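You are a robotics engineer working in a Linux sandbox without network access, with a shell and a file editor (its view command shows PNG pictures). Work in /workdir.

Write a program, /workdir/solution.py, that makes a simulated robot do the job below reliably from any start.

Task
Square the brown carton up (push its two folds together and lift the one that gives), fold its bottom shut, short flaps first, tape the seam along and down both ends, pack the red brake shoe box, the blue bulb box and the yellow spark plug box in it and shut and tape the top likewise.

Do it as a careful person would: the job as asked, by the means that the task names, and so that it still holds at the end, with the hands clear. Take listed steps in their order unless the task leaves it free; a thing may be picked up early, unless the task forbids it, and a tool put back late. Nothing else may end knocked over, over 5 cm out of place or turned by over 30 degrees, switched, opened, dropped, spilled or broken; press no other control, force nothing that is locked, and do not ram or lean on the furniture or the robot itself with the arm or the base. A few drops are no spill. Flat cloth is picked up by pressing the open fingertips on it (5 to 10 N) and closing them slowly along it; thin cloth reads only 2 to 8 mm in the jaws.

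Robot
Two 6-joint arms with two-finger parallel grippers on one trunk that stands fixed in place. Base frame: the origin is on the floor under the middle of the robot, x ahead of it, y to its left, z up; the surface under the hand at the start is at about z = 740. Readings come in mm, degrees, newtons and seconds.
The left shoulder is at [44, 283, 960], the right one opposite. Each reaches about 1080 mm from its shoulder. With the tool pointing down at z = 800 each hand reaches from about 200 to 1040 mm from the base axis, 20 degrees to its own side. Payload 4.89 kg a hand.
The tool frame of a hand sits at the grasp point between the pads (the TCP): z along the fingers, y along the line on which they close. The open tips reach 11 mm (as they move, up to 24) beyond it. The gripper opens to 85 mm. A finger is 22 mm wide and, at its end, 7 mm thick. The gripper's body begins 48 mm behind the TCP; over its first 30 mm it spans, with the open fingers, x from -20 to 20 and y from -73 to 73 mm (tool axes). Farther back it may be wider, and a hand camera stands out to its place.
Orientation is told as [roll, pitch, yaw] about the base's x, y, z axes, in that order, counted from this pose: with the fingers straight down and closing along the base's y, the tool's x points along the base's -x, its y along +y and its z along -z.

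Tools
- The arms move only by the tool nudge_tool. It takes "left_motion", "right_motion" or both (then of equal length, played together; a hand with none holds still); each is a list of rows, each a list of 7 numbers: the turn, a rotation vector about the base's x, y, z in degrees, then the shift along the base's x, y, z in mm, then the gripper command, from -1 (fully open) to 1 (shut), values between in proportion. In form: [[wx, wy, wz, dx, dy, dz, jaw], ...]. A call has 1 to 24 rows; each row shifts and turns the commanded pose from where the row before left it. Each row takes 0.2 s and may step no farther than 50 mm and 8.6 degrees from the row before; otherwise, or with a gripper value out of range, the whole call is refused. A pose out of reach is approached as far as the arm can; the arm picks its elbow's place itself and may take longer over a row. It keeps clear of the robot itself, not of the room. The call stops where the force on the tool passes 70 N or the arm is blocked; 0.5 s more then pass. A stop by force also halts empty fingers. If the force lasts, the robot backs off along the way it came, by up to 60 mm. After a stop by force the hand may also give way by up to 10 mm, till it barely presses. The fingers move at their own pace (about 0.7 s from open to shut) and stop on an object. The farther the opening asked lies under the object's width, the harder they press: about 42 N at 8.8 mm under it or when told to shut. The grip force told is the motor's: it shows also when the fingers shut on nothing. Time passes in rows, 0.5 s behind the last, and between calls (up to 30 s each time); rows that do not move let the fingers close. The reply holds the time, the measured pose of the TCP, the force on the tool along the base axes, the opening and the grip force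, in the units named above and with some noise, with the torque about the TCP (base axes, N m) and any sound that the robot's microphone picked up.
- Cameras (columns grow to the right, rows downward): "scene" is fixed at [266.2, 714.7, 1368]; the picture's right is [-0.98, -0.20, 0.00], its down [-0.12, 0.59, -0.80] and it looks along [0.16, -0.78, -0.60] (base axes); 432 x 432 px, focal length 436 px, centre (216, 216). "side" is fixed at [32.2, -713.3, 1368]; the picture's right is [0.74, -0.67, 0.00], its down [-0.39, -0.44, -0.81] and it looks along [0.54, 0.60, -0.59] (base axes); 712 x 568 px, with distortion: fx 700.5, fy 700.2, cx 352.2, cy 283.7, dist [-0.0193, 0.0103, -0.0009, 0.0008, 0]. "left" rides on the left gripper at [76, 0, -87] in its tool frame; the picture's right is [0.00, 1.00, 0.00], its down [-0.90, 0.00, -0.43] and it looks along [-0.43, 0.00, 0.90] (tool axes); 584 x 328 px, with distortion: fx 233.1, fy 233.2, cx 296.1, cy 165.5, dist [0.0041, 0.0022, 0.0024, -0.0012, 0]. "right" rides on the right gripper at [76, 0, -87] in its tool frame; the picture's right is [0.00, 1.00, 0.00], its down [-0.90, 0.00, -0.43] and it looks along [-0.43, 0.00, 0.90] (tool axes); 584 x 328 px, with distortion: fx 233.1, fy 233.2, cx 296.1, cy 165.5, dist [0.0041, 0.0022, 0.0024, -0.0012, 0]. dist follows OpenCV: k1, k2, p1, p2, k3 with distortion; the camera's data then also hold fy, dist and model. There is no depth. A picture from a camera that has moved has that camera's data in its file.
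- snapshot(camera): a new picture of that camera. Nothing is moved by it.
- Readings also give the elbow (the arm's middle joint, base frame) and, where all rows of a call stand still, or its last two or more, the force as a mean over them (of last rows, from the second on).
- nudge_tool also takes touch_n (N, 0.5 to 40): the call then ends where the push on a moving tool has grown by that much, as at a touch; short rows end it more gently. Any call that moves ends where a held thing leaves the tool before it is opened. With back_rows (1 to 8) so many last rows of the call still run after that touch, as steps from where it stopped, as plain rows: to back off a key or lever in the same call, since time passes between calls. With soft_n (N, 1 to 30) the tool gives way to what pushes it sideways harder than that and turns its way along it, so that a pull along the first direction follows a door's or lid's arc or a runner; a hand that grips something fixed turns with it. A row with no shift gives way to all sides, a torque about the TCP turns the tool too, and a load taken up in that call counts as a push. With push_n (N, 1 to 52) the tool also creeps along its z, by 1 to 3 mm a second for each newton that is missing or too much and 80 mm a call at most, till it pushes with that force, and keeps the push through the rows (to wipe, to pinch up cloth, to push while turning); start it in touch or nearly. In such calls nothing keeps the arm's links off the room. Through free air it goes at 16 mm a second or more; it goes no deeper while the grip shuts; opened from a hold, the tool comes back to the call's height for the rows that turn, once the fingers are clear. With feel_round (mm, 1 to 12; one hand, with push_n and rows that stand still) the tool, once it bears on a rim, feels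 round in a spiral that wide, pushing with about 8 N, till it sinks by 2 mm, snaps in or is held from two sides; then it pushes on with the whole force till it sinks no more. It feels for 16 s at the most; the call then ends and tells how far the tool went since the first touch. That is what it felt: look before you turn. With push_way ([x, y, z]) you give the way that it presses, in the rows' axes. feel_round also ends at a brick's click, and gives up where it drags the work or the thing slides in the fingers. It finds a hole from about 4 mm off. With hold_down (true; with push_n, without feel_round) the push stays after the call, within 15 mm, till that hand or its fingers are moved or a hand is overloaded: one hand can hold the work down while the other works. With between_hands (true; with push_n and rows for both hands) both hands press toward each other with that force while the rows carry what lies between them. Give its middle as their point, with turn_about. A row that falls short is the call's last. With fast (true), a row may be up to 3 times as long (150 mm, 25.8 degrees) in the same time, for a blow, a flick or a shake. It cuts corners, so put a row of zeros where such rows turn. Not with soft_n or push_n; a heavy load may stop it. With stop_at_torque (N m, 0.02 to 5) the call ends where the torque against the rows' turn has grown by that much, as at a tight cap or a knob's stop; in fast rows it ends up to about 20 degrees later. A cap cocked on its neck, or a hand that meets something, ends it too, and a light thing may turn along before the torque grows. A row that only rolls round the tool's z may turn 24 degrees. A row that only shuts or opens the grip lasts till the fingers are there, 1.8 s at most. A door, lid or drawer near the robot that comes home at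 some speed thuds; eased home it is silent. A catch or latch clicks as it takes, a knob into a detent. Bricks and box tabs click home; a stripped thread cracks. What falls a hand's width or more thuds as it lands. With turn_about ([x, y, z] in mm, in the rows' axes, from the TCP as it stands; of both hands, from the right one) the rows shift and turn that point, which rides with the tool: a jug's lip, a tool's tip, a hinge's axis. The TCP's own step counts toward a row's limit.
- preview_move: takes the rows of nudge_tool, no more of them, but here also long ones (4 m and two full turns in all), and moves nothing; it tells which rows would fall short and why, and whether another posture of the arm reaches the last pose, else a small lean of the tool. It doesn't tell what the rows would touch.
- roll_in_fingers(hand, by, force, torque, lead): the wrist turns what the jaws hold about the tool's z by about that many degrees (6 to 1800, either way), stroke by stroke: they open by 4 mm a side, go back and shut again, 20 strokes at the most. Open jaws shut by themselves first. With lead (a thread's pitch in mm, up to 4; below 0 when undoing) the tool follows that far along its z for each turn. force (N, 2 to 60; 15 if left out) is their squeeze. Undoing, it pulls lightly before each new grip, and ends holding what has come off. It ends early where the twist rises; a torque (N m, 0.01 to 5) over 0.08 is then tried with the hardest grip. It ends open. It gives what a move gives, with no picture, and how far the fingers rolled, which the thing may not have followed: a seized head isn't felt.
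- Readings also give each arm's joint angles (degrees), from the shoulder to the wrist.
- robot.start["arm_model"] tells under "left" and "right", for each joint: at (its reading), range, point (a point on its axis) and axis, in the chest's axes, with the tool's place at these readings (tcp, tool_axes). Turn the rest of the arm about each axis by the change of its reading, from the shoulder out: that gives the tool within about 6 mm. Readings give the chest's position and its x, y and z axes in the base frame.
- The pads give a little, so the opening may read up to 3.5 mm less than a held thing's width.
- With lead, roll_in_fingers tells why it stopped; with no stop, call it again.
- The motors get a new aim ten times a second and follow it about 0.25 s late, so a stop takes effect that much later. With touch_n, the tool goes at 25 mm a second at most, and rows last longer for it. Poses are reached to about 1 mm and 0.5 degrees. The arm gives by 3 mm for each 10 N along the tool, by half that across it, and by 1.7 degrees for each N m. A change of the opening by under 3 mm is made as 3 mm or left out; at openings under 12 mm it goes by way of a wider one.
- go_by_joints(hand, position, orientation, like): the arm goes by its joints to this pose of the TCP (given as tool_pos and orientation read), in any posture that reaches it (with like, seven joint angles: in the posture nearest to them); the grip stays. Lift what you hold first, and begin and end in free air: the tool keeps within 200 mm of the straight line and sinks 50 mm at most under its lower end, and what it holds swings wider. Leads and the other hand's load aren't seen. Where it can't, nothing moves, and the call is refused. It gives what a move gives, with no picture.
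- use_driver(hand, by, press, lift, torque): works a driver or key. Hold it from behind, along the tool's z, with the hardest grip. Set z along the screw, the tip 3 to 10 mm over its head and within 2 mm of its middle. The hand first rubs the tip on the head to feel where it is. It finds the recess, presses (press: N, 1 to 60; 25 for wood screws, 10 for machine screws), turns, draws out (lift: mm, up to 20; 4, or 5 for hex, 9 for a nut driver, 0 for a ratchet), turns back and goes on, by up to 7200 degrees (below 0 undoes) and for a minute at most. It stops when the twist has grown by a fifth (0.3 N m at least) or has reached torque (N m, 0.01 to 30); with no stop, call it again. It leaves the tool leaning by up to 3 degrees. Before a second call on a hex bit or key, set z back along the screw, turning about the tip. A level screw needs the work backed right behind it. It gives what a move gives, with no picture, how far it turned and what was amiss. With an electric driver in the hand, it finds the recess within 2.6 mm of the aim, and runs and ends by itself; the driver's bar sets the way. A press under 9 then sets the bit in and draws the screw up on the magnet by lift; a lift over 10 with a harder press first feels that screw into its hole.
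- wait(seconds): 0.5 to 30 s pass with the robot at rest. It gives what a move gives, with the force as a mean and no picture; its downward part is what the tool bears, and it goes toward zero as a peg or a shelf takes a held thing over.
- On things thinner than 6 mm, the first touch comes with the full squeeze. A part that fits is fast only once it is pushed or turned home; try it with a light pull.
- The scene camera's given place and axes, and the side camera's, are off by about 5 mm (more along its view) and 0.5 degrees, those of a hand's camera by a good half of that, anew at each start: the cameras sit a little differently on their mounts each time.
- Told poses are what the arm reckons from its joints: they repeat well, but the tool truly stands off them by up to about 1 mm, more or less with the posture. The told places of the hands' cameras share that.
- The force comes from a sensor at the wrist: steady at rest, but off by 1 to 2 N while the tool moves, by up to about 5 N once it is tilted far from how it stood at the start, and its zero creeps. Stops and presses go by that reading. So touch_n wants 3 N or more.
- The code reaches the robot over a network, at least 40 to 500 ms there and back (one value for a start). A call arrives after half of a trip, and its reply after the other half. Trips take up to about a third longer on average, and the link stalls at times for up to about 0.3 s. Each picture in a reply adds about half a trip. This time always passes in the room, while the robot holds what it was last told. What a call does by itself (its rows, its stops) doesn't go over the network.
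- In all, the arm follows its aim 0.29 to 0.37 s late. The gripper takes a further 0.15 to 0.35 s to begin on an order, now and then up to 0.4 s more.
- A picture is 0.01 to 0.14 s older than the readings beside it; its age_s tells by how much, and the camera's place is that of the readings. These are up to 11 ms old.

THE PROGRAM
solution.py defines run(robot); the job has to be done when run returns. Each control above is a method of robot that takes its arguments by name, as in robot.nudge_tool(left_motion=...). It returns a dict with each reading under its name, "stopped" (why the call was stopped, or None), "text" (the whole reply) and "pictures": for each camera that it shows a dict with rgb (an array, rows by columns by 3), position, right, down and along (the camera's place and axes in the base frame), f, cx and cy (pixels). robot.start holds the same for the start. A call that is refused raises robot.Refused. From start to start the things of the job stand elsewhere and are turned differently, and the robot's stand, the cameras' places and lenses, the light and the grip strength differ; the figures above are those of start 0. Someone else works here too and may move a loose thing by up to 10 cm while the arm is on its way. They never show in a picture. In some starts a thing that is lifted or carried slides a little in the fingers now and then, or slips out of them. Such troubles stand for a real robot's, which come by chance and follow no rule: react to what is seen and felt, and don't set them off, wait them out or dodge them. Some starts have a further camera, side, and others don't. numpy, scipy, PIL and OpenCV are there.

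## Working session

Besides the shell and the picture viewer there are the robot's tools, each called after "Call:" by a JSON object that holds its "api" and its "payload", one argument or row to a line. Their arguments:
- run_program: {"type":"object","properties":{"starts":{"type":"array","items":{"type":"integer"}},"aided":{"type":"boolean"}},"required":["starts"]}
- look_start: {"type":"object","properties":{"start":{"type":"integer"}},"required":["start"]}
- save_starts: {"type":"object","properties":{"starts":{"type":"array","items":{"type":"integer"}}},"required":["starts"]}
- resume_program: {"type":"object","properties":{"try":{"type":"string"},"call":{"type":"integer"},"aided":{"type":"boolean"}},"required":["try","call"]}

Start 0 reads:
t: 0.0
left_tool_pos: [647.1, 214.9, 993.1]
left_orientation: [0.0, 0.0, -0.1]
left_wrist_force: [0.0, 0.0, 0.0]
left_wrist_torque: [0.0, 0.0, 0.0]
left_grip_width: 85.3
left_finger_force: 0.0
left_joint angles: [6.8, 18.7, 0.0, 90.2, 109.0, 90.0, 6.8]
left_elbow: [195.0, 396.9, 1363.0]
right_tool_pos: [599.8, -275.2, 1055.4]
right_orientation: [0.0, 0.0, 0.0]
right_wrist_force: [0.0, 0.0, 0.0]
right_wrist_torque: [0.0, 0.0, 0.0]
right_grip_width: 85.3
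right_finger_force: 0.1
right_joint angles: [1.1, 8.0, 0.0, 94.3, 102.3, 90.0, 1.1]
right_elbow: [119.2, -412.0, 1381.0]
chest position: [0.1, 0.2, 960.1]
chest axes: [[1.0, 0.0, 0.0], [0.0, 1.0, 0.0], [0.0, 0.0, 1.0]]
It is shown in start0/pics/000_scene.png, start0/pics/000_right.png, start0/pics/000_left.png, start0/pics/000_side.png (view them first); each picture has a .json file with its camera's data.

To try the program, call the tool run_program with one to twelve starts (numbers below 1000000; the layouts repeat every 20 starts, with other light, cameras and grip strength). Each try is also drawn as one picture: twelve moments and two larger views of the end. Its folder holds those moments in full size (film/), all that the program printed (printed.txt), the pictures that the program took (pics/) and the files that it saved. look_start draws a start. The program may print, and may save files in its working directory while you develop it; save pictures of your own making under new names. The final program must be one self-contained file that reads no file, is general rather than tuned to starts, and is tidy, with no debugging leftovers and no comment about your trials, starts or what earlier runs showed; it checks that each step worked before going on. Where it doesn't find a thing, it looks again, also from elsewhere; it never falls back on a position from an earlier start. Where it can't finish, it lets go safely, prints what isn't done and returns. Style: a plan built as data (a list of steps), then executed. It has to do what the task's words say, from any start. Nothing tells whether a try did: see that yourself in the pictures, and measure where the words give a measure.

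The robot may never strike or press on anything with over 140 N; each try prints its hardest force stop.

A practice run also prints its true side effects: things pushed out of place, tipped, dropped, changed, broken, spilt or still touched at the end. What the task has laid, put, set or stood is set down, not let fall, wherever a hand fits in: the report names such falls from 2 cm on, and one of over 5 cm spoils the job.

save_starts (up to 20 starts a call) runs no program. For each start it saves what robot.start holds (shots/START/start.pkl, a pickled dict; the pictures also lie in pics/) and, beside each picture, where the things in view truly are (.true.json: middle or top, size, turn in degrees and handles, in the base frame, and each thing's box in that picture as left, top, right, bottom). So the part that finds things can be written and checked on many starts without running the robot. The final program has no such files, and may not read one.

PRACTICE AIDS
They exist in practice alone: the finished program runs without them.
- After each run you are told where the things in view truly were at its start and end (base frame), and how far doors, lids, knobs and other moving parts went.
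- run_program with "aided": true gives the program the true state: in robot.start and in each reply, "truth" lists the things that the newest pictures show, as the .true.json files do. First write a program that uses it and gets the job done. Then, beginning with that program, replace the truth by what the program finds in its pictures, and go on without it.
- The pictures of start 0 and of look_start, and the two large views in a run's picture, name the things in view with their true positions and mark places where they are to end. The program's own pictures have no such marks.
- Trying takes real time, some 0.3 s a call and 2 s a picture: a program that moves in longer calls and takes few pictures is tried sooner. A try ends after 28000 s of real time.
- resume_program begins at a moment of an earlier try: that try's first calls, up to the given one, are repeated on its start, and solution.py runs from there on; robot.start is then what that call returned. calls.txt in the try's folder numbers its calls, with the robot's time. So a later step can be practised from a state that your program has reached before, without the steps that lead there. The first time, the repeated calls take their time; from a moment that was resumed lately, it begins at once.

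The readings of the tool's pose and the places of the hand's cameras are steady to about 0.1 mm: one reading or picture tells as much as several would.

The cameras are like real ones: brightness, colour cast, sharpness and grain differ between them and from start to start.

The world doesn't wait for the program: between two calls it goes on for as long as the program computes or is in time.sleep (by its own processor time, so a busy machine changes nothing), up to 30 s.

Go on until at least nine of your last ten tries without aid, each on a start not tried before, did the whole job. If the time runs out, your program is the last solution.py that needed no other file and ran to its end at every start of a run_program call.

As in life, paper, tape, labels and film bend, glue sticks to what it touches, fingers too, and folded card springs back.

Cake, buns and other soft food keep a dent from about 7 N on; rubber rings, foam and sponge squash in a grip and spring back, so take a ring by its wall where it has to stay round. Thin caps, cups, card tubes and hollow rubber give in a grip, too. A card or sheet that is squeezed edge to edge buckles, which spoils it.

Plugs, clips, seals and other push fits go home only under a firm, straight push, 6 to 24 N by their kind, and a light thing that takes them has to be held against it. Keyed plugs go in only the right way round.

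```bash
cd /workdir; ls -laR . | head -50; cat start0/pics/*.json; nproc; free -g; python3 -V
```

```text
.:
total 16
drwxr-xr-x  4 agent agent 4096 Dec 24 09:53 .
drwxr-xr-x 22 root  root  4096 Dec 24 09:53 ..
drwxr-xr-x  2 agent agent 4096 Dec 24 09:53 pics
drwxr-xr-x  3 agent agent 4096 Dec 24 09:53 start0

./pics:
total 8
drwxr-xr-x 2 agent agent 4096 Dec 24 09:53 .
drwxr-xr-x 4 agent agent 4096 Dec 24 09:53 ..

./start0:
total 12
drwxr-xr-x 3 agent agent 4096 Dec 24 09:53 .
drwxr-xr-x 4 agent agent 4096 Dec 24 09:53 ..
drwxr-xr-x 2 agent agent 4096 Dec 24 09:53 pics

./start0/pics:
total 1488
drwxr-xr-x 2 agent agent   4096 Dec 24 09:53 .
drwxr-xr-x 3 agent agent   4096 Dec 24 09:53 ..
-rw-r--r-- 1 agent agent    271 Jan  1  1970 000_left.json
-rw-r--r-- 1 agent agent 281745 Jan  1  1970 000_left.png
-rw-r--r-- 1 agent agent    272 Jan  1  1970 000_right.json
-rw-r--r-- 1 agent agent 277696 Jan  1  1970 000_right.png
-rw-r--r-- 1 agent agent    196 Jan  1  1970 000_scene.json
-rw-r--r-- 1 agent agent 306164 Jan  1  1970 000_scene.png
-rw-r--r-- 1 agent agent    274 Jan  1  1970 000_side.json
-rw-r--r-- 1 agent agent 628873 Jan  1  1970 000_side.png
{"position": [569.6, 215.7, 1078.9], "right": [0.002, 1.0, 0.0001], "down": [0.9022, -0.0019, 0.4313], "along": [0.4313, -0.0008, -0.9022], "f": 233.1, "cx": 296.1, "cy": 165.5, "fy": 233.2, "dist": [0.0041, 0.0022, 0.0024, -0.0012, 0], "model": "radial", "age_s": 0.045}{"position": [524.0, -275.4, 1142.4], "right": [0.0007, 1.0, 0.0001], "down": [0.9023, -0.0008, 0.4311], "along": [0.4311, -0.0002, -0.9023], "f": 233.1, "cx": 296.1, "cy": 165.5, "fy": 233.2, "dist": [0.0041, 0.0022, 0.0024, -0.0012, 0], "model": "radial", "age_s": 0.03}{"position": [266.2, 714.7, 1368.0], "right": [-0.9788, -0.2049, 0.0], "down": [-0.1236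, 0.5906, -0.7975], "along": [0.1634, -0.7806, -0.6034], "f": 436.2, "cx": 216.0, "cy": 216.0, "age_s": 0.03}{"position": [32.2, -713.3, 1368.0], "right": [0.7429, -0.6694, 0.0], "down": [-0.3942, -0.4375, -0.8082], "along": [0.541, 0.6004, -0.5889], "f": 700.5, "cx": 352.2, "cy": 283.7, "fy": 700.2, "dist": [-0.0193, 0.0103, -0.0009, 0.0008, 0], "model": "radial", "age_s": 0.033}2
               total        used        free      shared  buff/cache   available
Mem:               3           0           3           0           0           3
Swap:              0           0           0
Python 3.13.15
```

View /workdir/start0/pics/000_scene.png

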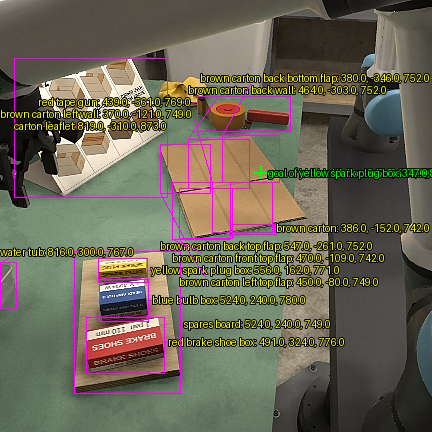

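View /workdir/start0/pics/000_side.png

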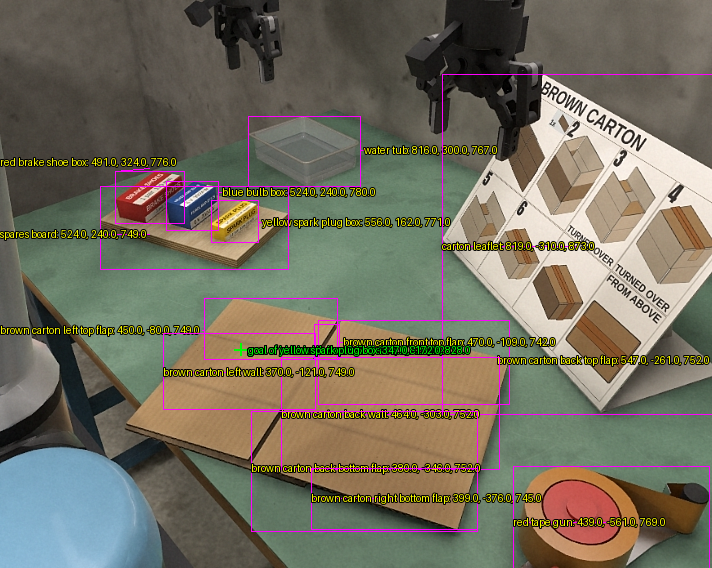

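View /workdir/start0/pics/000_left.png

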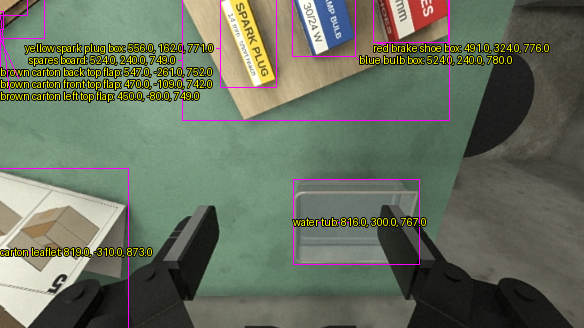

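View /workdir/start0/pics/000_right.png

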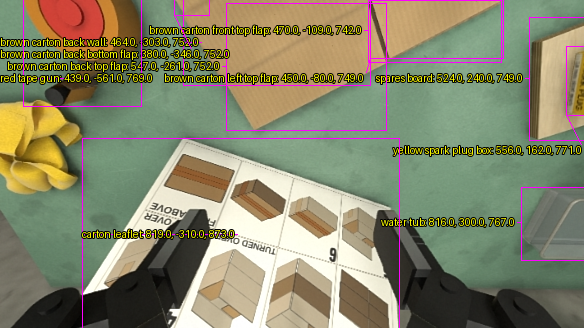

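Call:
{"api": "save_starts", "payload": {
  "starts": [0,1,2,3,4,5,6,7,8,9,10,11,12,13,14,15,16,17,18,19]
}}

```text
shots/0: start.pkl, pics/000_scene.true.json, pics/000_right.true.json, pics/000_left.true.json, pics/000_side.true.json
shots/1: start.pkl, pics/000_scene.true.json, pics/000_right.true.json, pics/000_left.true.json, pics/000_side.true.json
shots/2: start.pkl, pics/000_scene.true.json, pics/000_right.true.json, pics/000_left.true.json, pics/000_side.true.json
shots/3: start.pkl, pics/000_scene.true.json, pics/000_right.true.json, pics/000_left.true.json, pics/000_side.true.json
shots/4: start.pkl, pics/000_scene.true.json, pics/000_right.true.json, pics/000_left.true.json, pics/000_side.true.json
shots/5: start.pkl, pics/000_scene.true.json, pics/000_right.true.json, pics/000_left.true.json, pics/000_side.true.json
shots/6: start.pkl, pics/000_scene.true.json, pics/000_right.true.json, pics/000_left.true.json, pics/000_side.true.json
shots/7: start.pkl, pics/000_scene.true.json, pics/000_right.true.json, pics/000_left.true.json, pics/000_side.true.json
shots/8: start.pkl, pics/000_scene.true.json, pics/000_right.true.json, pics/000_left.true.json, pics/000_side.true.json
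shots/9: start.pkl, pics/000_scene.true.json, pics/000_right.true.json, pics/000_left.true.json, pics/000_side.true.json
shots/10: start.pkl, pics/000_scene.true.json, pics/000_right.true.json, pics/000_left.true.json, pics/000_side.true.json
shots/11: start.pkl, pics/000_scene.true.json, pics/000_right.true.json, pics/000_left.true.json, pics/000_side.true.json
shots/12: start.pkl, pics/000_scene.true.json, pics/000_right.true.json, pics/000_left.true.json, pics/000_side.true.json
shots/13: start.pkl, pics/000_scene.true.json, pics/000_right.true.json, pics/000_left.true.json, pics/000_side.true.json
shots/14: start.pkl, pics/000_scene.true.json, pics/000_right.true.json, pics/000_left.true.json, pics/000_side.true.json
shots/15: start.pkl, pics/000_scene.true.json, pics/000_right.true.json, pics/000_left.true.json, pics/000_side.true.json
shots/16: start.pkl, pics/000_scene.true.json, pics/000_right.true.json, pics/000_left.true.json, pics/000_side.true.json
shots/17: start.pkl, pics/000_scene.true.json, pics/000_right.true.json, pics/000_left.true.json, pics/000_side.true.json
shots/18: start.pkl, pics/000_scene.true.json, pics/000_right.true.json, pics/000_left.true.json, pics/000_side.true.json
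shots/19: start.pkl, pics/000_scene.true.json, pics/000_right.true.json, pics/000_left.true.json, pics/000_side.true.json
```

```bash
cd /workdir; ls -R shots/0; for c in scene side left right; do echo $c; cat shots/0/pics/000_$c.true.json; echo; done; python3 -c "
import pickle
s=pickle.load(open('shots/0/start.pkl','rb'))
for k,v in s.items():
    if k!='pictures': print(k, repr(v))
for k,v in s['pictures'].items(): print(k,{a:(b if a!='rgb' else b.shape) for a,b in v.items()})
"; pip list 2>/dev/null
```

```text
shots/0:
pics
start.pkl

shots/0/pics:
000_left.json
000_left.png
000_left.true.json
000_right.json
000_right.png
000_right.true.json
000_scene.json
000_scene.png
000_scene.true.json
000_side.json
000_side.png
000_side.true.json
scene
{"time_s": 0.0, "things": [{"name": "brown carton", "centre": [386.0, -152.0, 742.0], "size": [240.0, 101.0, 4.0], "yaw": -63.0, "tilt": 0, "foot_top_z": [740.0, 743.0], "box": [230, 224, 274, 234]}, {"name": "red brake shoe box", "centre": [491.0, 324.0, 776.0], "size": [115.0, 56.0, 36.0], "yaw": 26.0, "tilt": 0, "foot_top_z": [758.0, 794.0], "box": [86, 317, 164, 373]}, {"name": "brown carton inside", "top": [347.0, -172.0, 828.0], "size": [228.0, 158.0], "yaw": -63.0}, {"name": "blue bulb box", "centre": [524.0, 240.0, 780.0], "size": [78.0, 46.0, 44.0], "yaw": 22.0, "tilt": 0, "foot_top_z": [758.0, 802.0], "box": [99, 279, 148, 321]}, {"name": "yellow spark plug box", "centre": [556.0, 162.0, 771.0], "size": [90.0, 28.0, 27.0], "yaw": 19.0, "tilt": 0, "foot_top_z": [758.0, 785.0], "box": [98, 258, 147, 282]}, {"name": "spares board", "centre": [524.0, 240.0, 749.0], "size": [160.0, 280.0, 18.0], "yaw": 22.0, "tilt": 0, "foot_top_z": [740.0, 758.0], "box": [74, 251, 180, 393]}, {"name": "water tub", "centre": [816.0, 300.0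, 767.0], "size": [175.0, 135.0, 55.0], "yaw": -90.0, "tilt": 0, "foot_top_z": [740.0, 795.0], "box": [0, 262, 16, 308]}, {"name": "brown carton back top flap", "centre": [547.0, -261.0, 752.0], "handles": [[578.0, -245.0, 752.0]], "moves": "turns", "axis": [-0.46, 0.89, 0.0], "pivot": [509.0, -280.0, 752.0], "now": 0.0, "shut_open": [90.0, 0.0], "box": [160, 144, 210, 193]}, {"name": "carton leaflet", "centre": [819.0, -310.0, 873.0], "size": [420.0, 193.0, 265.0], "yaw": -111.0, "tilt": 0, "foot_top_z": [740.0, 1005.0], "box": [14, 58, 167, 197]}, {"name": "brown carton back wall", "centre": [464.0, -303.0, 752.0], "moves": "turns", "axis": [-0.89, -0.46, 0.0], "pivot": [518.0, -410.0, 750.0], "now": 178.0, "shut_open": [90.0, 0.0], "box": [188, 139, 249, 188]}, {"name": "brown carton front top flap", "centre": [470.0, -109.0, 742.0], "handles": [[501.0, -94.0, 742.0]], "moves": "turns", "axis": [0.46, -0.89, 0.0], "pivot": [431.0, -129.0, 742.0], "now": 0.0, "shut_open": [90.0, 0.0], "box": [172, 182, 230, 239]}, {"name": "brown carton back bottom flap", "centre": [380.0, -346.0, 752.0], "handles": [[367.0, -397.0, 752.0]], "moves": "turns", "axis": [0.46, -0.89, 0.0], "pivot": [418.0, -326.0, 752.0], "now": 0.0, "shut_open": [90.0, 0.0], "box": [222, 135, 279, 182]}, {"name": "brown carton right bottom flap", "centre": [399.0, -376.0, 745.0], "handles": [[356.0, -367.0, 744.0]], "moves": "turns", "axis": [-0.45, 0.89, -0.03], "pivot": [438.0, -356.0, 745.0], "now": -0.0, "shut_open": [90.0, 0.0]}, {"name": "brown carton left top flap", "centre": [450.0, -80.0, 749.0], "handles": [[481.0, -64.0, 749.0]], "moves": "turns", "axis": [-0.45, 0.89, -0.03], "pivot": [412.0, -99.0, 749.0], "now": 0.0, "shut_open": [90.0, 0.0], "box": [179, 188, 232, 238]}, {"name": "brown carton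 left wall", "centre": [370.0, -121.0, 749.0], "moves": "turns", "axis": [-0.89, -0.46, 0.0], "pivot": [409.0, -196.0, 750.0], "now": 2.0, "shut_open": [90.0, 0.0], "box": [212, 182, 272, 232]}, {"name": "red tape gun", "centre": [439.0, -561.0, 769.0], "size": [307.0, 125.0, 58.0], "yaw": -3.0, "tilt": 0, "foot_top_z": [740.0, 798.0], "handles": [[345.0, -573.0, 769.0]], "box": [197, 96, 290, 131]}]}
side
{"time_s": 0.0, "things": [{"name": "brown carton", "centre": [386.0, -152.0, 742.0], "size": [240.0, 101.0, 4.0], "yaw": -63.0, "tilt": 0, "foot_top_z": [740.0, 743.0]}, {"name": "red brake shoe box", "centre": [491.0, 324.0, 776.0], "size": [115.0, 56.0, 36.0], "yaw": 26.0, "tilt": 0, "foot_top_z": [758.0, 794.0], "box": [115, 171, 184, 223]}, {"name": "brown carton inside", "top": [347.0, -172.0, 828.0], "size": [228.0, 158.0], "yaw": -63.0}, {"name": "blue bulb box", "centre": [524.0, 240.0, 780.0], "size": [78.0, 46.0, 44.0], "yaw": 22.0, "tilt": 0, "foot_top_z": [758.0, 802.0], "box": [166, 181, 218, 230]}, {"name": "yellow spark plug box", "centre": [556.0, 162.0, 771.0], "size": [90.0, 28.0, 27.0], "yaw": 19.0, "tilt": 0, "foot_top_z": [758.0, 785.0], "box": [211, 200, 258, 242]}, {"name": "spares board", "centre": [524.0, 240.0, 749.0], "size": [160.0, 280.0, 18.0], "yaw": 22.0, "tilt": 0, "foot_top_z": [740.0, 758.0], "box": [100, 186, 288, 269]}, {"name": "water tub", "centre": [816.0, 300.0, 767.0], "size": [175.0, 135.0, 55.0], "yaw": -90.0, "tilt": 0, "foot_top_z": [740.0, 795.0], "box": [248, 116, 360, 186]}, {"name": "brown carton back top flap", "centre": [547.0, -261.0, 752.0], "handles": [[578.0, -245.0, 752.0]], "moves": "turns", "axis": [-0.46, 0.89, 0.0], "pivot": [509.0, -280.0, 752.0], "now": 0.0, "shut_open": [90.0, 0.0], "box": [318, 320, 509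, 404]}, {"name": "carton leaflet", "centre": [819.0, -310.0, 873.0], "size": [420.0, 193.0, 265.0], "yaw": -111.0, "tilt": 0, "foot_top_z": [740.0, 1005.0], "box": [442, 74, 715, 414]}, {"name": "brown carton back wall", "centre": [464.0, -303.0, 752.0], "moves": "turns", "axis": [-0.89, -0.46, 0.0], "pivot": [518.0, -410.0, 750.0], "now": 178.0, "shut_open": [90.0, 0.0], "box": [281, 357, 499, 469]}, {"name": "brown carton front top flap", "centre": [470.0, -109.0, 742.0], "handles": [[501.0, -94.0, 742.0]], "moves": "turns", "axis": [0.46, -0.89, 0.0], "pivot": [431.0, -129.0, 742.0], "now": 0.0, "shut_open": [90.0, 0.0], "box": [314, 324, 339, 359]}, {"name": "brown carton back bottom flap", "centre": [380.0, -346.0, 752.0], "handles": [[367.0, -397.0, 752.0]], "moves": "turns", "axis": [0.46, -0.89, 0.0], "pivot": [418.0, -326.0, 752.0], "now": 0.0, "shut_open": [90.0, 0.0], "box": [251, 411, 477, 531]}, {"name": "brown carton right bottom flap", "centre": [399.0, -376.0, 745.0], "handles": [[356.0, -367.0, 744.0]], "moves": "turns", "axis": [-0.45, 0.89, -0.03], "pivot": [438.0, -356.0, 745.0], "now": -0.0, "shut_open": [90.0, 0.0], "box": [311, 468, 477, 529]}, {"name": "brown carton left top flap", "centre": [450.0, -80.0, 749.0], "handles": [[481.0, -64.0, 749.0]], "moves": "turns", "axis": [-0.45, 0.89, -0.03], "pivot": [412.0, -99.0, 749.0], "now": 0.0, "shut_open": [90.0, 0.0], "box": [204, 298, 337, 359]}, {"name": "brown carton left wall", "centre": [370.0, -121.0, 749.0], "moves": "turns", "axis": [-0.89, -0.46, 0.0], "pivot": [409.0, -196.0, 750.0], "now": 2.0, "shut_open": [90.0, 0.0], "box": [163, 333, 315, 409]}, {"name": "red tape gun", "centre": [439.0, -561.0, 769.0], "size": [307.0, 125.0, 58.0], "yaw": -3.0, "tilt": 0, "foot_top_z": [740.0, 798.0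], "handles": [[345.0, -573.0, 769.0]], "box": [513, 466, 709, 574]}]}
left
{"time_s": 0.0, "things": [{"name": "brown carton", "centre": [386.0, -152.0, 742.0], "size": [240.0, 101.0, 4.0], "yaw": -63.0, "tilt": 0, "foot_top_z": [740.0, 743.0]}, {"name": "red brake shoe box", "centre": [491.0, 324.0, 776.0], "size": [115.0, 56.0, 36.0], "yaw": 26.0, "tilt": 0, "foot_top_z": [758.0, 794.0], "box": [373, -1, 448, 42]}, {"name": "brown carton inside", "top": [347.0, -172.0, 828.0], "size": [228.0, 158.0], "yaw": -63.0}, {"name": "blue bulb box", "centre": [524.0, 240.0, 780.0], "size": [78.0, 46.0, 44.0], "yaw": 22.0, "tilt": 0, "foot_top_z": [758.0, 802.0], "box": [292, -1, 355, 56]}, {"name": "yellow spark plug box", "centre": [556.0, 162.0, 771.0], "size": [90.0, 28.0, 27.0], "yaw": 19.0, "tilt": 0, "foot_top_z": [758.0, 785.0], "box": [220, -2, 276, 87]}, {"name": "spares board", "centre": [524.0, 240.0, 749.0], "size": [160.0, 280.0, 18.0], "yaw": 22.0, "tilt": 0, "foot_top_z": [740.0, 758.0], "box": [182, -2, 449, 120]}, {"name": "water tub", "centre": [816.0, 300.0, 767.0], "size": [175.0, 135.0, 55.0], "yaw": -90.0, "tilt": 0, "foot_top_z": [740.0, 795.0], "box": [293, 179, 419, 264]}, {"name": "brown carton back top flap", "centre": [547.0, -261.0, 752.0], "handles": [[578.0, -245.0, 752.0]], "moves": "turns", "axis": [-0.46, 0.89, 0.0], "pivot": [509.0, -280.0, 752.0], "now": 0.0, "shut_open": [90.0, 0.0], "box": [-8, 11, 3, 29]}, {"name": "carton leaflet", "centre": [819.0, -310.0, 873.0], "size": [420.0, 193.0, 265.0], "yaw": -111.0, "tilt": 0, "foot_top_z": [740.0, 1005.0], "box": [-10, 168, 128, 338]}, {"name": "brown carton back wall", "centre": [464.0, -303.0, 752.0], "moves": "turns", "axis": [-0.89, -0.46, 0.0], "pivot": [518.0, -410.0, 750.0], "now": 178.0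, "shut_open": [90.0, 0.0]}, {"name": "brown carton front top flap", "centre": [470.0, -109.0, 742.0], "handles": [[501.0, -94.0, 742.0]], "moves": "turns", "axis": [0.46, -0.89, 0.0], "pivot": [431.0, -129.0, 742.0], "now": 0.0, "shut_open": [90.0, 0.0], "box": [-8, -4, 44, 38]}, {"name": "brown carton back bottom flap", "centre": [380.0, -346.0, 752.0], "handles": [[367.0, -397.0, 752.0]], "moves": "turns", "axis": [0.46, -0.89, 0.0], "pivot": [418.0, -326.0, 752.0], "now": 0.0, "shut_open": [90.0, 0.0]}, {"name": "brown carton right bottom flap", "centre": [399.0, -376.0, 745.0], "handles": [[356.0, -367.0, 744.0]], "moves": "turns", "axis": [-0.45, 0.89, -0.03], "pivot": [438.0, -356.0, 745.0], "now": -0.0, "shut_open": [90.0, 0.0]}, {"name": "brown carton left top flap", "centre": [450.0, -80.0, 749.0], "handles": [[481.0, -64.0, 749.0]], "moves": "turns", "axis": [-0.45, 0.89, -0.03], "pivot": [412.0, -99.0, 749.0], "now": 0.0, "shut_open": [90.0, 0.0], "box": [-8, -4, 27, 15]}, {"name": "brown carton left wall", "centre": [370.0, -121.0, 749.0], "moves": "turns", "axis": [-0.89, -0.46, 0.0], "pivot": [409.0, -196.0, 750.0], "now": 2.0, "shut_open": [90.0, 0.0]}, {"name": "red tape gun", "centre": [439.0, -561.0, 769.0], "size": [307.0, 125.0, 58.0], "yaw": -3.0, "tilt": 0, "foot_top_z": [740.0, 798.0], "handles": [[345.0, -573.0, 769.0]]}]}
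right
{"time_s": 0.0, "things": [{"name": "brown carton", "centre": [386.0, -152.0, 742.0], "size": [240.0, 101.0, 4.0], "yaw": -63.0, "tilt": 0, "foot_top_z": [740.0, 743.0]}, {"name": "red brake shoe box", "centre": [491.0, 324.0, 776.0], "size": [115.0, 56.0, 36.0], "yaw": 26.0, "tilt": 0, "foot_top_z": [758.0, 794.0]}, {"name": "brown carton inside", "top": [347.0, -172.0, 828.0], "size": [228.0, 158.0], "yaw": -63.0}, {"name": "blue bulb box", "centre": [524.0, 240.0, 780.0], "size": [78.0, 46.0, 44.0], "yaw": 22.0, "tilt": 0, "foot_top_z": [758.0, 802.0]}, {"name": "yellow spark plug box", "centre": [556.0, 162.0, 771.0], "size": [90.0, 28.0, 27.0], "yaw": 19.0, "tilt": 0, "foot_top_z": [758.0, 785.0], "box": [566, 46, 597, 115]}, {"name": "spares board", "centre": [524.0, 240.0, 749.0], "size": [160.0, 280.0, 18.0], "yaw": 22.0, "tilt": 0, "foot_top_z": [740.0, 758.0], "box": [529, 17, 597, 140]}, {"name": "water tub", "centre": [816.0, 300.0, 767.0], "size": [175.0, 135.0, 55.0], "yaw": -90.0, "tilt": 0, "foot_top_z": [740.0, 795.0], "box": [521, 187, 598, 260]}, {"name": "brown carton back top flap", "centre": [547.0, -261.0, 752.0], "handles": [[578.0, -245.0, 752.0]], "moves": "turns", "axis": [-0.46, 0.89, 0.0], "pivot": [509.0, -280.0, 752.0], "now": 0.0, "shut_open": [90.0, 0.0], "box": [226, 3, 386, 130]}, {"name": "carton leaflet", "centre": [819.0, -310.0, 873.0], "size": [420.0, 193.0, 265.0], "yaw": -111.0, "tilt": 0, "foot_top_z": [740.0, 1005.0], "box": [82, 138, 399, 336]}, {"name": "brown carton back wall", "centre": [464.0, -303.0, 752.0], "moves": "turns", "axis": [-0.89, -0.46, 0.0], "pivot": [518.0, -410.0, 750.0], "now": 178.0, "shut_open": [90.0, 0.0], "box": [183, -2, 370, 85]}, {"name": "brown carton front top flap", "centre": [470.0, -109.0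, 742.0], "handles": [[501.0, -94.0, 742.0]], "moves": "turns", "axis": [0.46, -0.89, 0.0], "pivot": [431.0, -129.0, 742.0], "now": 0.0, "shut_open": [90.0, 0.0], "box": [368, 0, 501, 62]}, {"name": "brown carton back bottom flap", "centre": [380.0, -346.0, 752.0], "handles": [[367.0, -397.0, 752.0]], "moves": "turns", "axis": [0.46, -0.89, 0.0], "pivot": [418.0, -326.0, 752.0], "now": 0.0, "shut_open": [90.0, 0.0], "box": [174, -2, 209, 15]}, {"name": "brown carton right bottom flap", "centre": [399.0, -376.0, 745.0], "handles": [[356.0, -367.0, 744.0]], "moves": "turns", "axis": [-0.45, 0.89, -0.03], "pivot": [438.0, -356.0, 745.0], "now": -0.0, "shut_open": [90.0, 0.0]}, {"name": "brown carton left top flap", "centre": [450.0, -80.0, 749.0], "handles": [[481.0, -64.0, 749.0]], "moves": "turns", "axis": [-0.45, 0.89, -0.03], "pivot": [412.0, -99.0, 749.0], "now": 0.0, "shut_open": [90.0, 0.0], "box": [370, -2, 503, 58]}, {"name": "brown carton left wall", "centre": [370.0, -121.0, 749.0], "moves": "turns", "axis": [-0.89, -0.46, 0.0], "pivot": [409.0, -196.0, 750.0], "now": 2.0, "shut_open": [90.0, 0.0]}, {"name": "red tape gun", "centre": [439.0, -561.0, 769.0], "size": [307.0, 125.0, 58.0], "yaw": -3.0, "tilt": 0, "foot_top_z": [740.0, 798.0], "handles": [[345.0, -573.0, 769.0]], "box": [23, -3, 141, 106]}]}
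stopped None
text 't: 0.0\nleft_tool_pos: [647.1, 214.9, 993.1]\nleft_orientation: [0.0, 0.0, -0.1]\nleft_wrist_force: [0.0, 0.0, 0.0]\nleft_wrist_torque: [0.0, 0.0, 0.0]\nleft_grip_width: 85.3\nleft_finger_force: 0.0\nleft_joint angles: [6.8, 18.7, 0.0, 90.2, 109.0, 90.0, 6.8]\nleft_elbow: [195.0, 396.9, 1363.0]\nright_tool_pos: [599.8, -275.2, 1055.4]\nright_orientation: [0.0, 0.0, 0.0]\nright_wrist_force: [0.0, 0.0, 0.0]\nright_wrist_torque: [0.0, 0.0, 0.0]\nright_grip_width: 85.3\nright_finger_force: 0.1\nright_joint angles: [1.1, 8.0, 0.0, 94.3, 102.3, 90.0, 1.1]\nright_elbow: [119.2, -412.0, 1381.0]\nchest position: [0.1, 0.2, 960.1]\nchest axes: [[1.0, 0.0, 0.0], [0.0, 1.0, 0.0], [0.0, 0.0, 1.0]]'
t 0.0
left_tool_pos [647.1, 214.9, 993.1]
left_orientation [0.0, 0.0, -0.1]
left_wrist_force [0.0, 0.0, 0.0]
left_wrist_torque [0.0, 0.0, 0.0]
left_grip_width 85.3
left_finger_force 0.0
left_joint angles [6.8, 18.7, 0.0, 90.2, 109.0, 90.0, 6.8]
left_elbow [195.0, 396.9, 1363.0]
right_tool_pos [599.8, -275.2, 1055.4]
right_orientation [0.0, 0.0, 0.0]
right_wrist_force [0.0, 0.0, 0.0]
right_wrist_torque [0.0, 0.0, 0.0]
right_grip_width 85.3
right_finger_force 0.1
right_joint angles [1.1, 8.0, 0.0, 94.3, 102.3, 90.0, 1.1]
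right_elbow [119.2, -412.0, 1381.0]
chest position [0.1, 0.2, 960.1]
chest axes [[1.0, 0.0, 0.0], [0.0, 1.0, 0.0], [0.0, 0.0, 1.0]]
arm_model {'left': {'at': [6.83, 18.73, 0.0, 90.24, 108.99, 90.02, 6.75], 'range': [[-170.0, 170.0], [-95.0, 112.0], [0.0, 0.0], [2.0, 164.0], [-66.0, 273.0], [-170.0, 170.0], [-175.0, 175.0]], 'point': [[60.0, 420.0, 0.0], [43.6, 283.0, 0.0], [43.6, 283.0, 0.0], [194.7, 396.8, 402.5], [562.7, 352.7, 275.1], [547.6, 226.6, 275.1], [647.0, 214.8, 175.1]], 'axis': [[0.0, 0.0, -1.0], [0.1189, 0.9929, 0.0], [0.0, 0.0, 0.0], [0.1189, 0.9929, 0.0], [-0.1189, -0.9929, 0.0], [0.9929, -0.1189, 0.0004], [-0.0005, -0.0002, 1.0]], 'slides': [False, False, False, False, False, False, False], 'tcp': [647.0, 214.8, 33.1], 'tool_axes': [[-1.0, 0.0013, -0.0005], [0.0013, 1.0, 0.0002], [0.0005, 0.0002, -1.0]]}, 'right': {'at': [1.15, 8.03, 0.0, 94.26, 102.31, 90.0, 1.15], 'range': [[-170.0, 170.0], [-95.0, 112.0], [0.0, 0.0], [2.0, 164.0], [-66.0, 273.0], [-170.0, 170.0], [-175.0, 175.0]], 'point': [[60.0, -420.0, 0.0], [57.2, -282.0, 0.0], [57.2, -282.0, 0.0], [119.3, -411.8, 420.8], [502.2, -404.2, 337.4], [499.7, -277.2, 337.4], [599.7, -275.2, 237.4]], 'axis': [[0.0, 0.0, 1.0], [-0.02, 0.9998, 0.0], [0.0, 0.0, 0.0], [-0.02, 0.9998, 0.0], [0.02, -0.9998, 0.0], [-0.9998, -0.02, -0.0004], [0.0004, 0.0001, -1.0]], 'slides': [False, False, False, False, False, False, False], 'tcp': [599.7, -275.2, 95.4], 'tool_axes': [[-1.0, 0.0, -0.0004], [0.0, 1.0, 0.0001], [0.0004, 0.0001, -1.0]]}}
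scene {'position': array([ 266.2,  714.7, 1368. ]), 'right': array([-0.9788, -0.2049,  0.    ]), 'down': array([-0.1236,  0.5906, -0.7975]), 'along': array([ 0.1634, -0.7806, -0.6034]), 'f': 436.2, 'cx': 216.0, 'cy': 216.0, 'age_s': 0.03, 'rgb': (432, 432, 3)}
right {'position': array([ 524. , -275.4, 1142.4]), 'right': array([7.e-04, 1.e+00, 1.e-04]), 'down': array([ 9.023e-01, -8.000e-04,  4.311e-01]), 'along': array([ 4.311e-01, -2.000e-04, -9.023e-01]), 'f': 233.1, 'cx': 296.1, 'cy': 165.5, 'fy': 233.2, 'dist': array([ 0.0041,  0.0022,  0.0024, -0.0012,  0.    ]), 'model': 'radial', 'age_s': 0.03, 'rgb': (328, 584, 3)}
left {'position': array([ 569.6,  215.7, 1078.9]), 'right': array([2.e-03, 1.e+00, 1.e-04]), 'down': array([ 0.9022, -0.0019,  0.4313]), 'along': array([ 4.313e-01, -8.000e-04, -9.022e-01]), 'f': 233.1, 'cx': 296.1, 'cy': 165.5, 'fy': 233.2, 'dist': array([ 0.0041,  0.0022,  0.0024, -0.0012,  0.    ]), 'model': 'radial', 'age_s': 0.045, 'rgb': (328, 584, 3)}
side {'position': array([  32.2, -713.3, 1368. ]), 'right': array([ 0.7429, -0.6694,  0.    ]), 'down': array([-0.3942, -0.4375, -0.8082]), 'along': array([ 0.541 ,  0.6004, -0.5889]), 'f': 700.5, 'cx': 352.2, 'cy': 283.7, 'fy': 700.2, 'dist': array([-0.0193,  0.0103, -0.0009,  0.0008,  0.    ]), 'model': 'radial', 'age_s': 0.033, 'rgb': (568, 712, 3)}
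```

```bash
cd /workdir; mkdir -p dev; cat > dev/tab.py <<'EOF'
import json,glob,pickle
for s in range(20):
    T={}
    for f in glob.glob(f'shots/{s}/pics/*.true.json'):
        for t in json.load(open(f))['things']: T[t['name']]=t
    st=pickle.load(open(f'shots/{s}/start.pkl','rb'))
    print('==',s, list(st['pictures']), st['left_tool_pos'], st['right_tool_pos'], st['chest position'], st['pictures']['scene']['position'])
    for n,t in T.items():
        if 'moves' in t:
            if 'wall' in n: print('   ',n,t['centre'],t['pivot'],t['axis'],t['now'])
            continue
        print('   ',n,t.get('centre',t.get('top')),t['size'],t['yaw'],t.get('handles',''), t.get('foot_top_z',''))
EOF
python3 dev/tab.py
```

```text
== 0 ['scene', 'right', 'left', 'side'] [647.1, 214.9, 993.1] [599.8, -275.2, 1055.4] [0.1, 0.2, 960.1] [ 266.2  714.7 1368. ]
    brown carton [386.0, -152.0, 742.0] [240.0, 101.0, 4.0] -63.0  [740.0, 743.0]
    red brake shoe box [491.0, 324.0, 776.0] [115.0, 56.0, 36.0] 26.0  [758.0, 794.0]
    brown carton inside [347.0, -172.0, 828.0] [228.0, 158.0] -63.0  
    blue bulb box [524.0, 240.0, 780.0] [78.0, 46.0, 44.0] 22.0  [758.0, 802.0]
    yellow spark plug box [556.0, 162.0, 771.0] [90.0, 28.0, 27.0] 19.0  [758.0, 785.0]
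    spares board [524.0, 240.0, 749.0] [160.0, 280.0, 18.0] 22.0  [740.0, 758.0]
    water tub [816.0, 300.0, 767.0] [175.0, 135.0, 55.0] -90.0  [740.0, 795.0]
    carton leaflet [819.0, -310.0, 873.0] [420.0, 193.0, 265.0] -111.0  [740.0, 1005.0]
    brown carton back wall [464.0, -303.0, 752.0] [518.0, -410.0, 750.0] [-0.89, -0.46, 0.0] 178.0
    brown carton left wall [370.0, -121.0, 749.0] [409.0, -196.0, 750.0] [-0.89, -0.46, 0.0] 2.0
    red tape gun [439.0, -561.0, 769.0] [307.0, 125.0, 58.0] -3.0 [[345.0, -573.0, 769.0]] [740.0, 798.0]
== 1 ['scene', 'right', 'left', 'side'] [515.7, 220.3, 1087.8] [649.5, -345.3, 1059.7] [0.1, 0.2, 960.1] [ 105.7  407.4 1628.4]
    brown carton [333.0, -137.0, 742.0] [240.0, 101.0, 4.0] -90.0  [740.0, 743.0]
    red brake shoe box [521.0, 117.0, 776.0] [115.0, 56.0, 36.0] -102.0  [758.0, 794.0]
    brown carton inside [288.0, -137.0, 828.0] [228.0, 158.0] -90.0  
    blue bulb box [434.0, 141.0, 780.0] [78.0, 46.0, 44.0] -106.0  [758.0, 802.0]
    yellow spark plug box [352.0, 164.0, 771.0] [90.0, 28.0, 27.0] -109.0  [758.0, 785.0]
    carton leaflet [793.0, -309.0, 873.0] [420.0, 193.0, 265.0] -96.0  [740.0, 1005.0]
    spares board [434.0, 141.0, 749.0] [160.0, 280.0, 18.0] -106.0  [740.0, 758.0]
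    red tape gun [441.0, -565.0, 769.0] [307.0, 125.0, 58.0] -2.0 [[347.0, -579.0, 769.0]] [740.0, 798.0]
    water tub [766.0, 300.0, 767.0] [175.0, 135.0, 55.0] -90.0  [740.0, 795.0]
    brown carton back wall [332.0, -307.0, 752.0] [331.0, -427.0, 750.0] [-1.0, 0.01, 0.0] 178.0
    brown carton right wall [331.0, -343.0, 745.0] [332.0, -257.0, 743.0] [-1.0, 0.01, 0.0] 2.0
== 2 ['scene', 'right', 'left', 'side'] [642.1, 197.6, 1054.7] [608.0, -435.6, 1038.1] [-0.0, -0.1, 960.1] [ 194.1 -687.  1398.2]
    brown carton [583.0, -195.0, 742.0] [240.0, 101.0, 4.0] -66.0  [740.0, 743.0]
    red brake shoe box [582.0, 99.0, 776.0] [115.0, 56.0, 36.0] 121.0  [758.0, 794.0]
    brown carton inside [543.0, -213.0, 828.0] [228.0, 158.0] -66.0  
    blue bulb box [662.0, 141.0, 780.0] [78.0, 46.0, 44.0] 118.0  [758.0, 802.0]
    yellow spark plug box [738.0, 180.0, 771.0] [90.0, 28.0, 27.0] 114.0  [758.0, 785.0]
    brown carton back wall [654.0, -350.0, 752.0] [703.0, -459.0, 750.0] [-0.91, -0.41, 0.0] 178.0
    spares board [662.0, 141.0, 749.0] [160.0, 280.0, 18.0] 118.0  [740.0, 758.0]
    red tape gun [667.0, -613.0, 769.0] [307.0, 125.0, 58.0] 0.0 [[573.0, -630.0, 769.0]] [740.0, 798.0]
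    brown carton left wall [569.0, -163.0, 749.0] [604.0, -240.0, 750.0] [-0.91, -0.41, 0.0] 2.0
== 3 ['scene', 'right', 'left', 'side'] [626.1, 200.3, 1005.0] [547.8, -244.9, 1069.0] [-0.1, 0.2, 960.1] [ 248.9 -735.9 1505.9]
    brown carton [381.0, -115.0, 742.0] [240.0, 101.0, 4.0] -90.0  [740.0, 743.0]
    red brake shoe box [378.0, 136.0, 776.0] [115.0, 56.0, 36.0] 96.0  [758.0, 794.0]
    brown carton inside [336.0, -115.0, 828.0] [228.0, 158.0] -90.0  
    blue bulb box [468.0, 139.0, 780.0] [78.0, 46.0, 44.0] 92.0  [758.0, 802.0]
    yellow spark plug box [553.0, 142.0, 771.0] [90.0, 28.0, 27.0] 89.0  [758.0, 785.0]
    water tub [766.0, 300.0, 767.0] [175.0, 135.0, 55.0] -90.0  [740.0, 795.0]
    spares board [468.0, 139.0, 749.0] [160.0, 280.0, 18.0] 92.0  [740.0, 758.0]
    brown carton back wall [381.0, -285.0, 752.0] [381.0, -405.0, 750.0] [-1.0, 0.0, 0.0] 178.0
    brown carton right wall [381.0, -320.0, 745.0] [381.0, -235.0, 743.0] [-1.0, 0.0, 0.0] 2.0
    carton leaflet [836.0, -200.0, 873.0] [420.0, 193.0, 265.0] -90.0  [740.0, 1005.0]
    brown carton left wall [381.0, -80.0, 749.0] [381.0, -165.0, 750.0] [-1.0, 0.0, 0.0] 2.0
== 4 ['scene', 'right', 'left', 'side'] [552.0, 97.5, 984.9] [588.3, -420.1, 1002.4] [0.0, 0.1, 959.9] [ 140.8 -792.1 1399.9]
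    red brake shoe box [474.0, 174.0, 776.0] [115.0, 56.0, 36.0] -45.0  [758.0, 794.0]
    brown carton inside [293.0, -199.0, 828.0] [228.0, 158.0] -76.0  
    blue bulb box [407.0, 115.0, 780.0] [78.0, 46.0, 44.0] -49.0  [758.0, 802.0]
    yellow spark plug box [343.0, 59.0, 771.0] [90.0, 28.0, 27.0] -52.0  [758.0, 785.0]
    spares board [407.0, 115.0, 749.0] [160.0, 280.0, 18.0] -49.0  [740.0, 758.0]
    carton leaflet [772.0, -300.0, 873.0] [420.0, 193.0, 265.0] -108.0  [740.0, 1005.0]
    water tub [766.0, 200.0, 767.0] [175.0, 135.0, 55.0] -90.0  [740.0, 795.0]
    brown carton right wall [384.0, -388.0, 745.0] [365.0, -305.0, 743.0] [-0.97, -0.23, 0.0] 2.0
    brown carton back wall [376.0, -354.0, 752.0] [404.0, -470.0, 750.0] [-0.97, -0.23, 0.0] 178.0
    red tape gun [430.0, -648.0, 769.0] [307.0, 125.0, 58.0] -7.0 [[336.0, -654.0, 769.0]] [740.0, 798.0]
== 5 ['scene', 'right', 'left', 'side'] [606.8, 172.6, 1054.8] [596.1, -326.2, 988.5] [-0.1, -0.0, 960.2] [ 186.4  389.2 1613.5]
    brown carton [431.0, -165.0, 742.0] [240.0, 101.0, 4.0] -90.0  [740.0, 743.0]
    red brake shoe box [398.0, 85.0, 776.0] [115.0, 56.0, 36.0] 126.0  [758.0, 794.0]
    brown carton inside [386.0, -165.0, 828.0] [228.0, 158.0] -90.0  
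    blue bulb box [474.0, 133.0, 780.0] [78.0, 46.0, 44.0] 122.0  [758.0, 802.0]
    yellow spark plug box [546.0, 178.0, 771.0] [90.0, 28.0, 27.0] 119.0  [758.0, 785.0]
    brown carton back wall [431.0, -335.0, 752.0] [431.0, -455.0, 750.0] [-1.0, 0.0, 0.0] 178.0
    brown carton right wall [431.0, -370.0, 745.0] [431.0, -285.0, 743.0] [-1.0, 0.0, 0.0] 2.0
    carton leaflet [886.0, -250.0, 873.0] [420.0, 193.0, 265.0] -90.0  [740.0, 1005.0]
    spares board [474.0, 133.0, 749.0] [160.0, 280.0, 18.0] 122.0  [740.0, 758.0]
    brown carton left wall [431.0, -130.0, 749.0] [431.0, -215.0, 750.0] [-1.0, 0.0, 0.0] 2.0
== 6 ['scene', 'right', 'left', 'side'] [549.4, 110.2, 990.0] [660.9, -448.2, 1035.5] [0.0, 0.0, 960.1] [  355.1 -1199.7  2144.5]
    brown carton [376.0, -216.0, 742.0] [240.0, 101.0, 4.0] -28.0  [740.0, 743.0]
    red brake shoe box [401.0, 241.0, 776.0] [115.0, 56.0, 36.0] -19.0  [758.0, 794.0]
    brown carton inside [355.0, -255.0, 828.0] [228.0, 158.0] -28.0  
    blue bulb box [366.0, 158.0, 780.0] [78.0, 46.0, 44.0] -23.0  [758.0, 802.0]
    yellow spark plug box [334.0, 79.0, 771.0] [90.0, 28.0, 27.0] -26.0  [758.0, 785.0]
    spares board [366.0, 158.0, 749.0] [160.0, 280.0, 18.0] -23.0  [740.0, 758.0]
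    water tub [766.0, 250.0, 767.0] [175.0, 135.0, 55.0] -90.0  [740.0, 795.0]
    brown carton back wall [526.0, -295.0, 752.0] [632.0, -350.0, 750.0] [-0.46, -0.89, 0.0] 178.0
    carton leaflet [811.0, -206.0, 873.0] [420.0, 193.0, 265.0] -83.0  [740.0, 1005.0]
    red tape gun [432.0, -598.0, 769.0] [307.0, 125.0, 58.0] -9.0 [[336.0, -601.0, 769.0]] [740.0, 798.0]Traceback (most recent call last):
  File "/workdir/dev/tab.py", line 12, in <module>
    print('   ',n,t.get('centre',t.get('top')),t['size'],t['yaw'],t.get('handles',''), t.get('foot_top_z',''))
                                               ~^^^^^^^^
KeyError: 'size'
```

```bash
cd /workdir; cat > dev/mont.py <<'EOF'
import sys,cv2,numpy as np
def mont(files,cols,out,w=None,labels=None):
    ims=[cv2.imread(f) for f in files]
    if w: ims=[cv2.resize(i,(w,int(i.shape[0]*w/i.shape[1])),interpolation=cv2.INTER_AREA if w<i.shape[1] else cv2.INTER_CUBIC) for i in ims]
    H=max(i.shape[0] for i in ims);W=max(i.shape[1] for i in ims)
    rows=(len(ims)+cols-1)//cols
    M=np.zeros((rows*H,cols*W,3),np.uint8)
    for k,i in enumerate(ims):
        r,c=divmod(k,cols); M[r*H:r*H+i.shape[0],c*W:c*W+i.shape[1]]=i
        cv2.putText(M,(labels[k] if labels else files[k][-24:]),(c*W+3,r*H+14),0,0.45,(0,255,255),1)
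    cv2.imwrite(out,M)
if __name__=='__main__':
    mont(sys.argv[4:],int(sys.argv[2]),sys.argv[1],int(sys.argv[3]) or None)
EOF
python3 dev/mont.py /tmp/a.png 5 0 $(for s in $(seq 0 19); do echo shots/$s/pics/000_scene.png; done)
python3 dev/mont.py /tmp/b.png 4 500 $(for s in $(seq 0 19); do echo shots/$s/pics/000_side.png; done)
```

```text
(no output)
```

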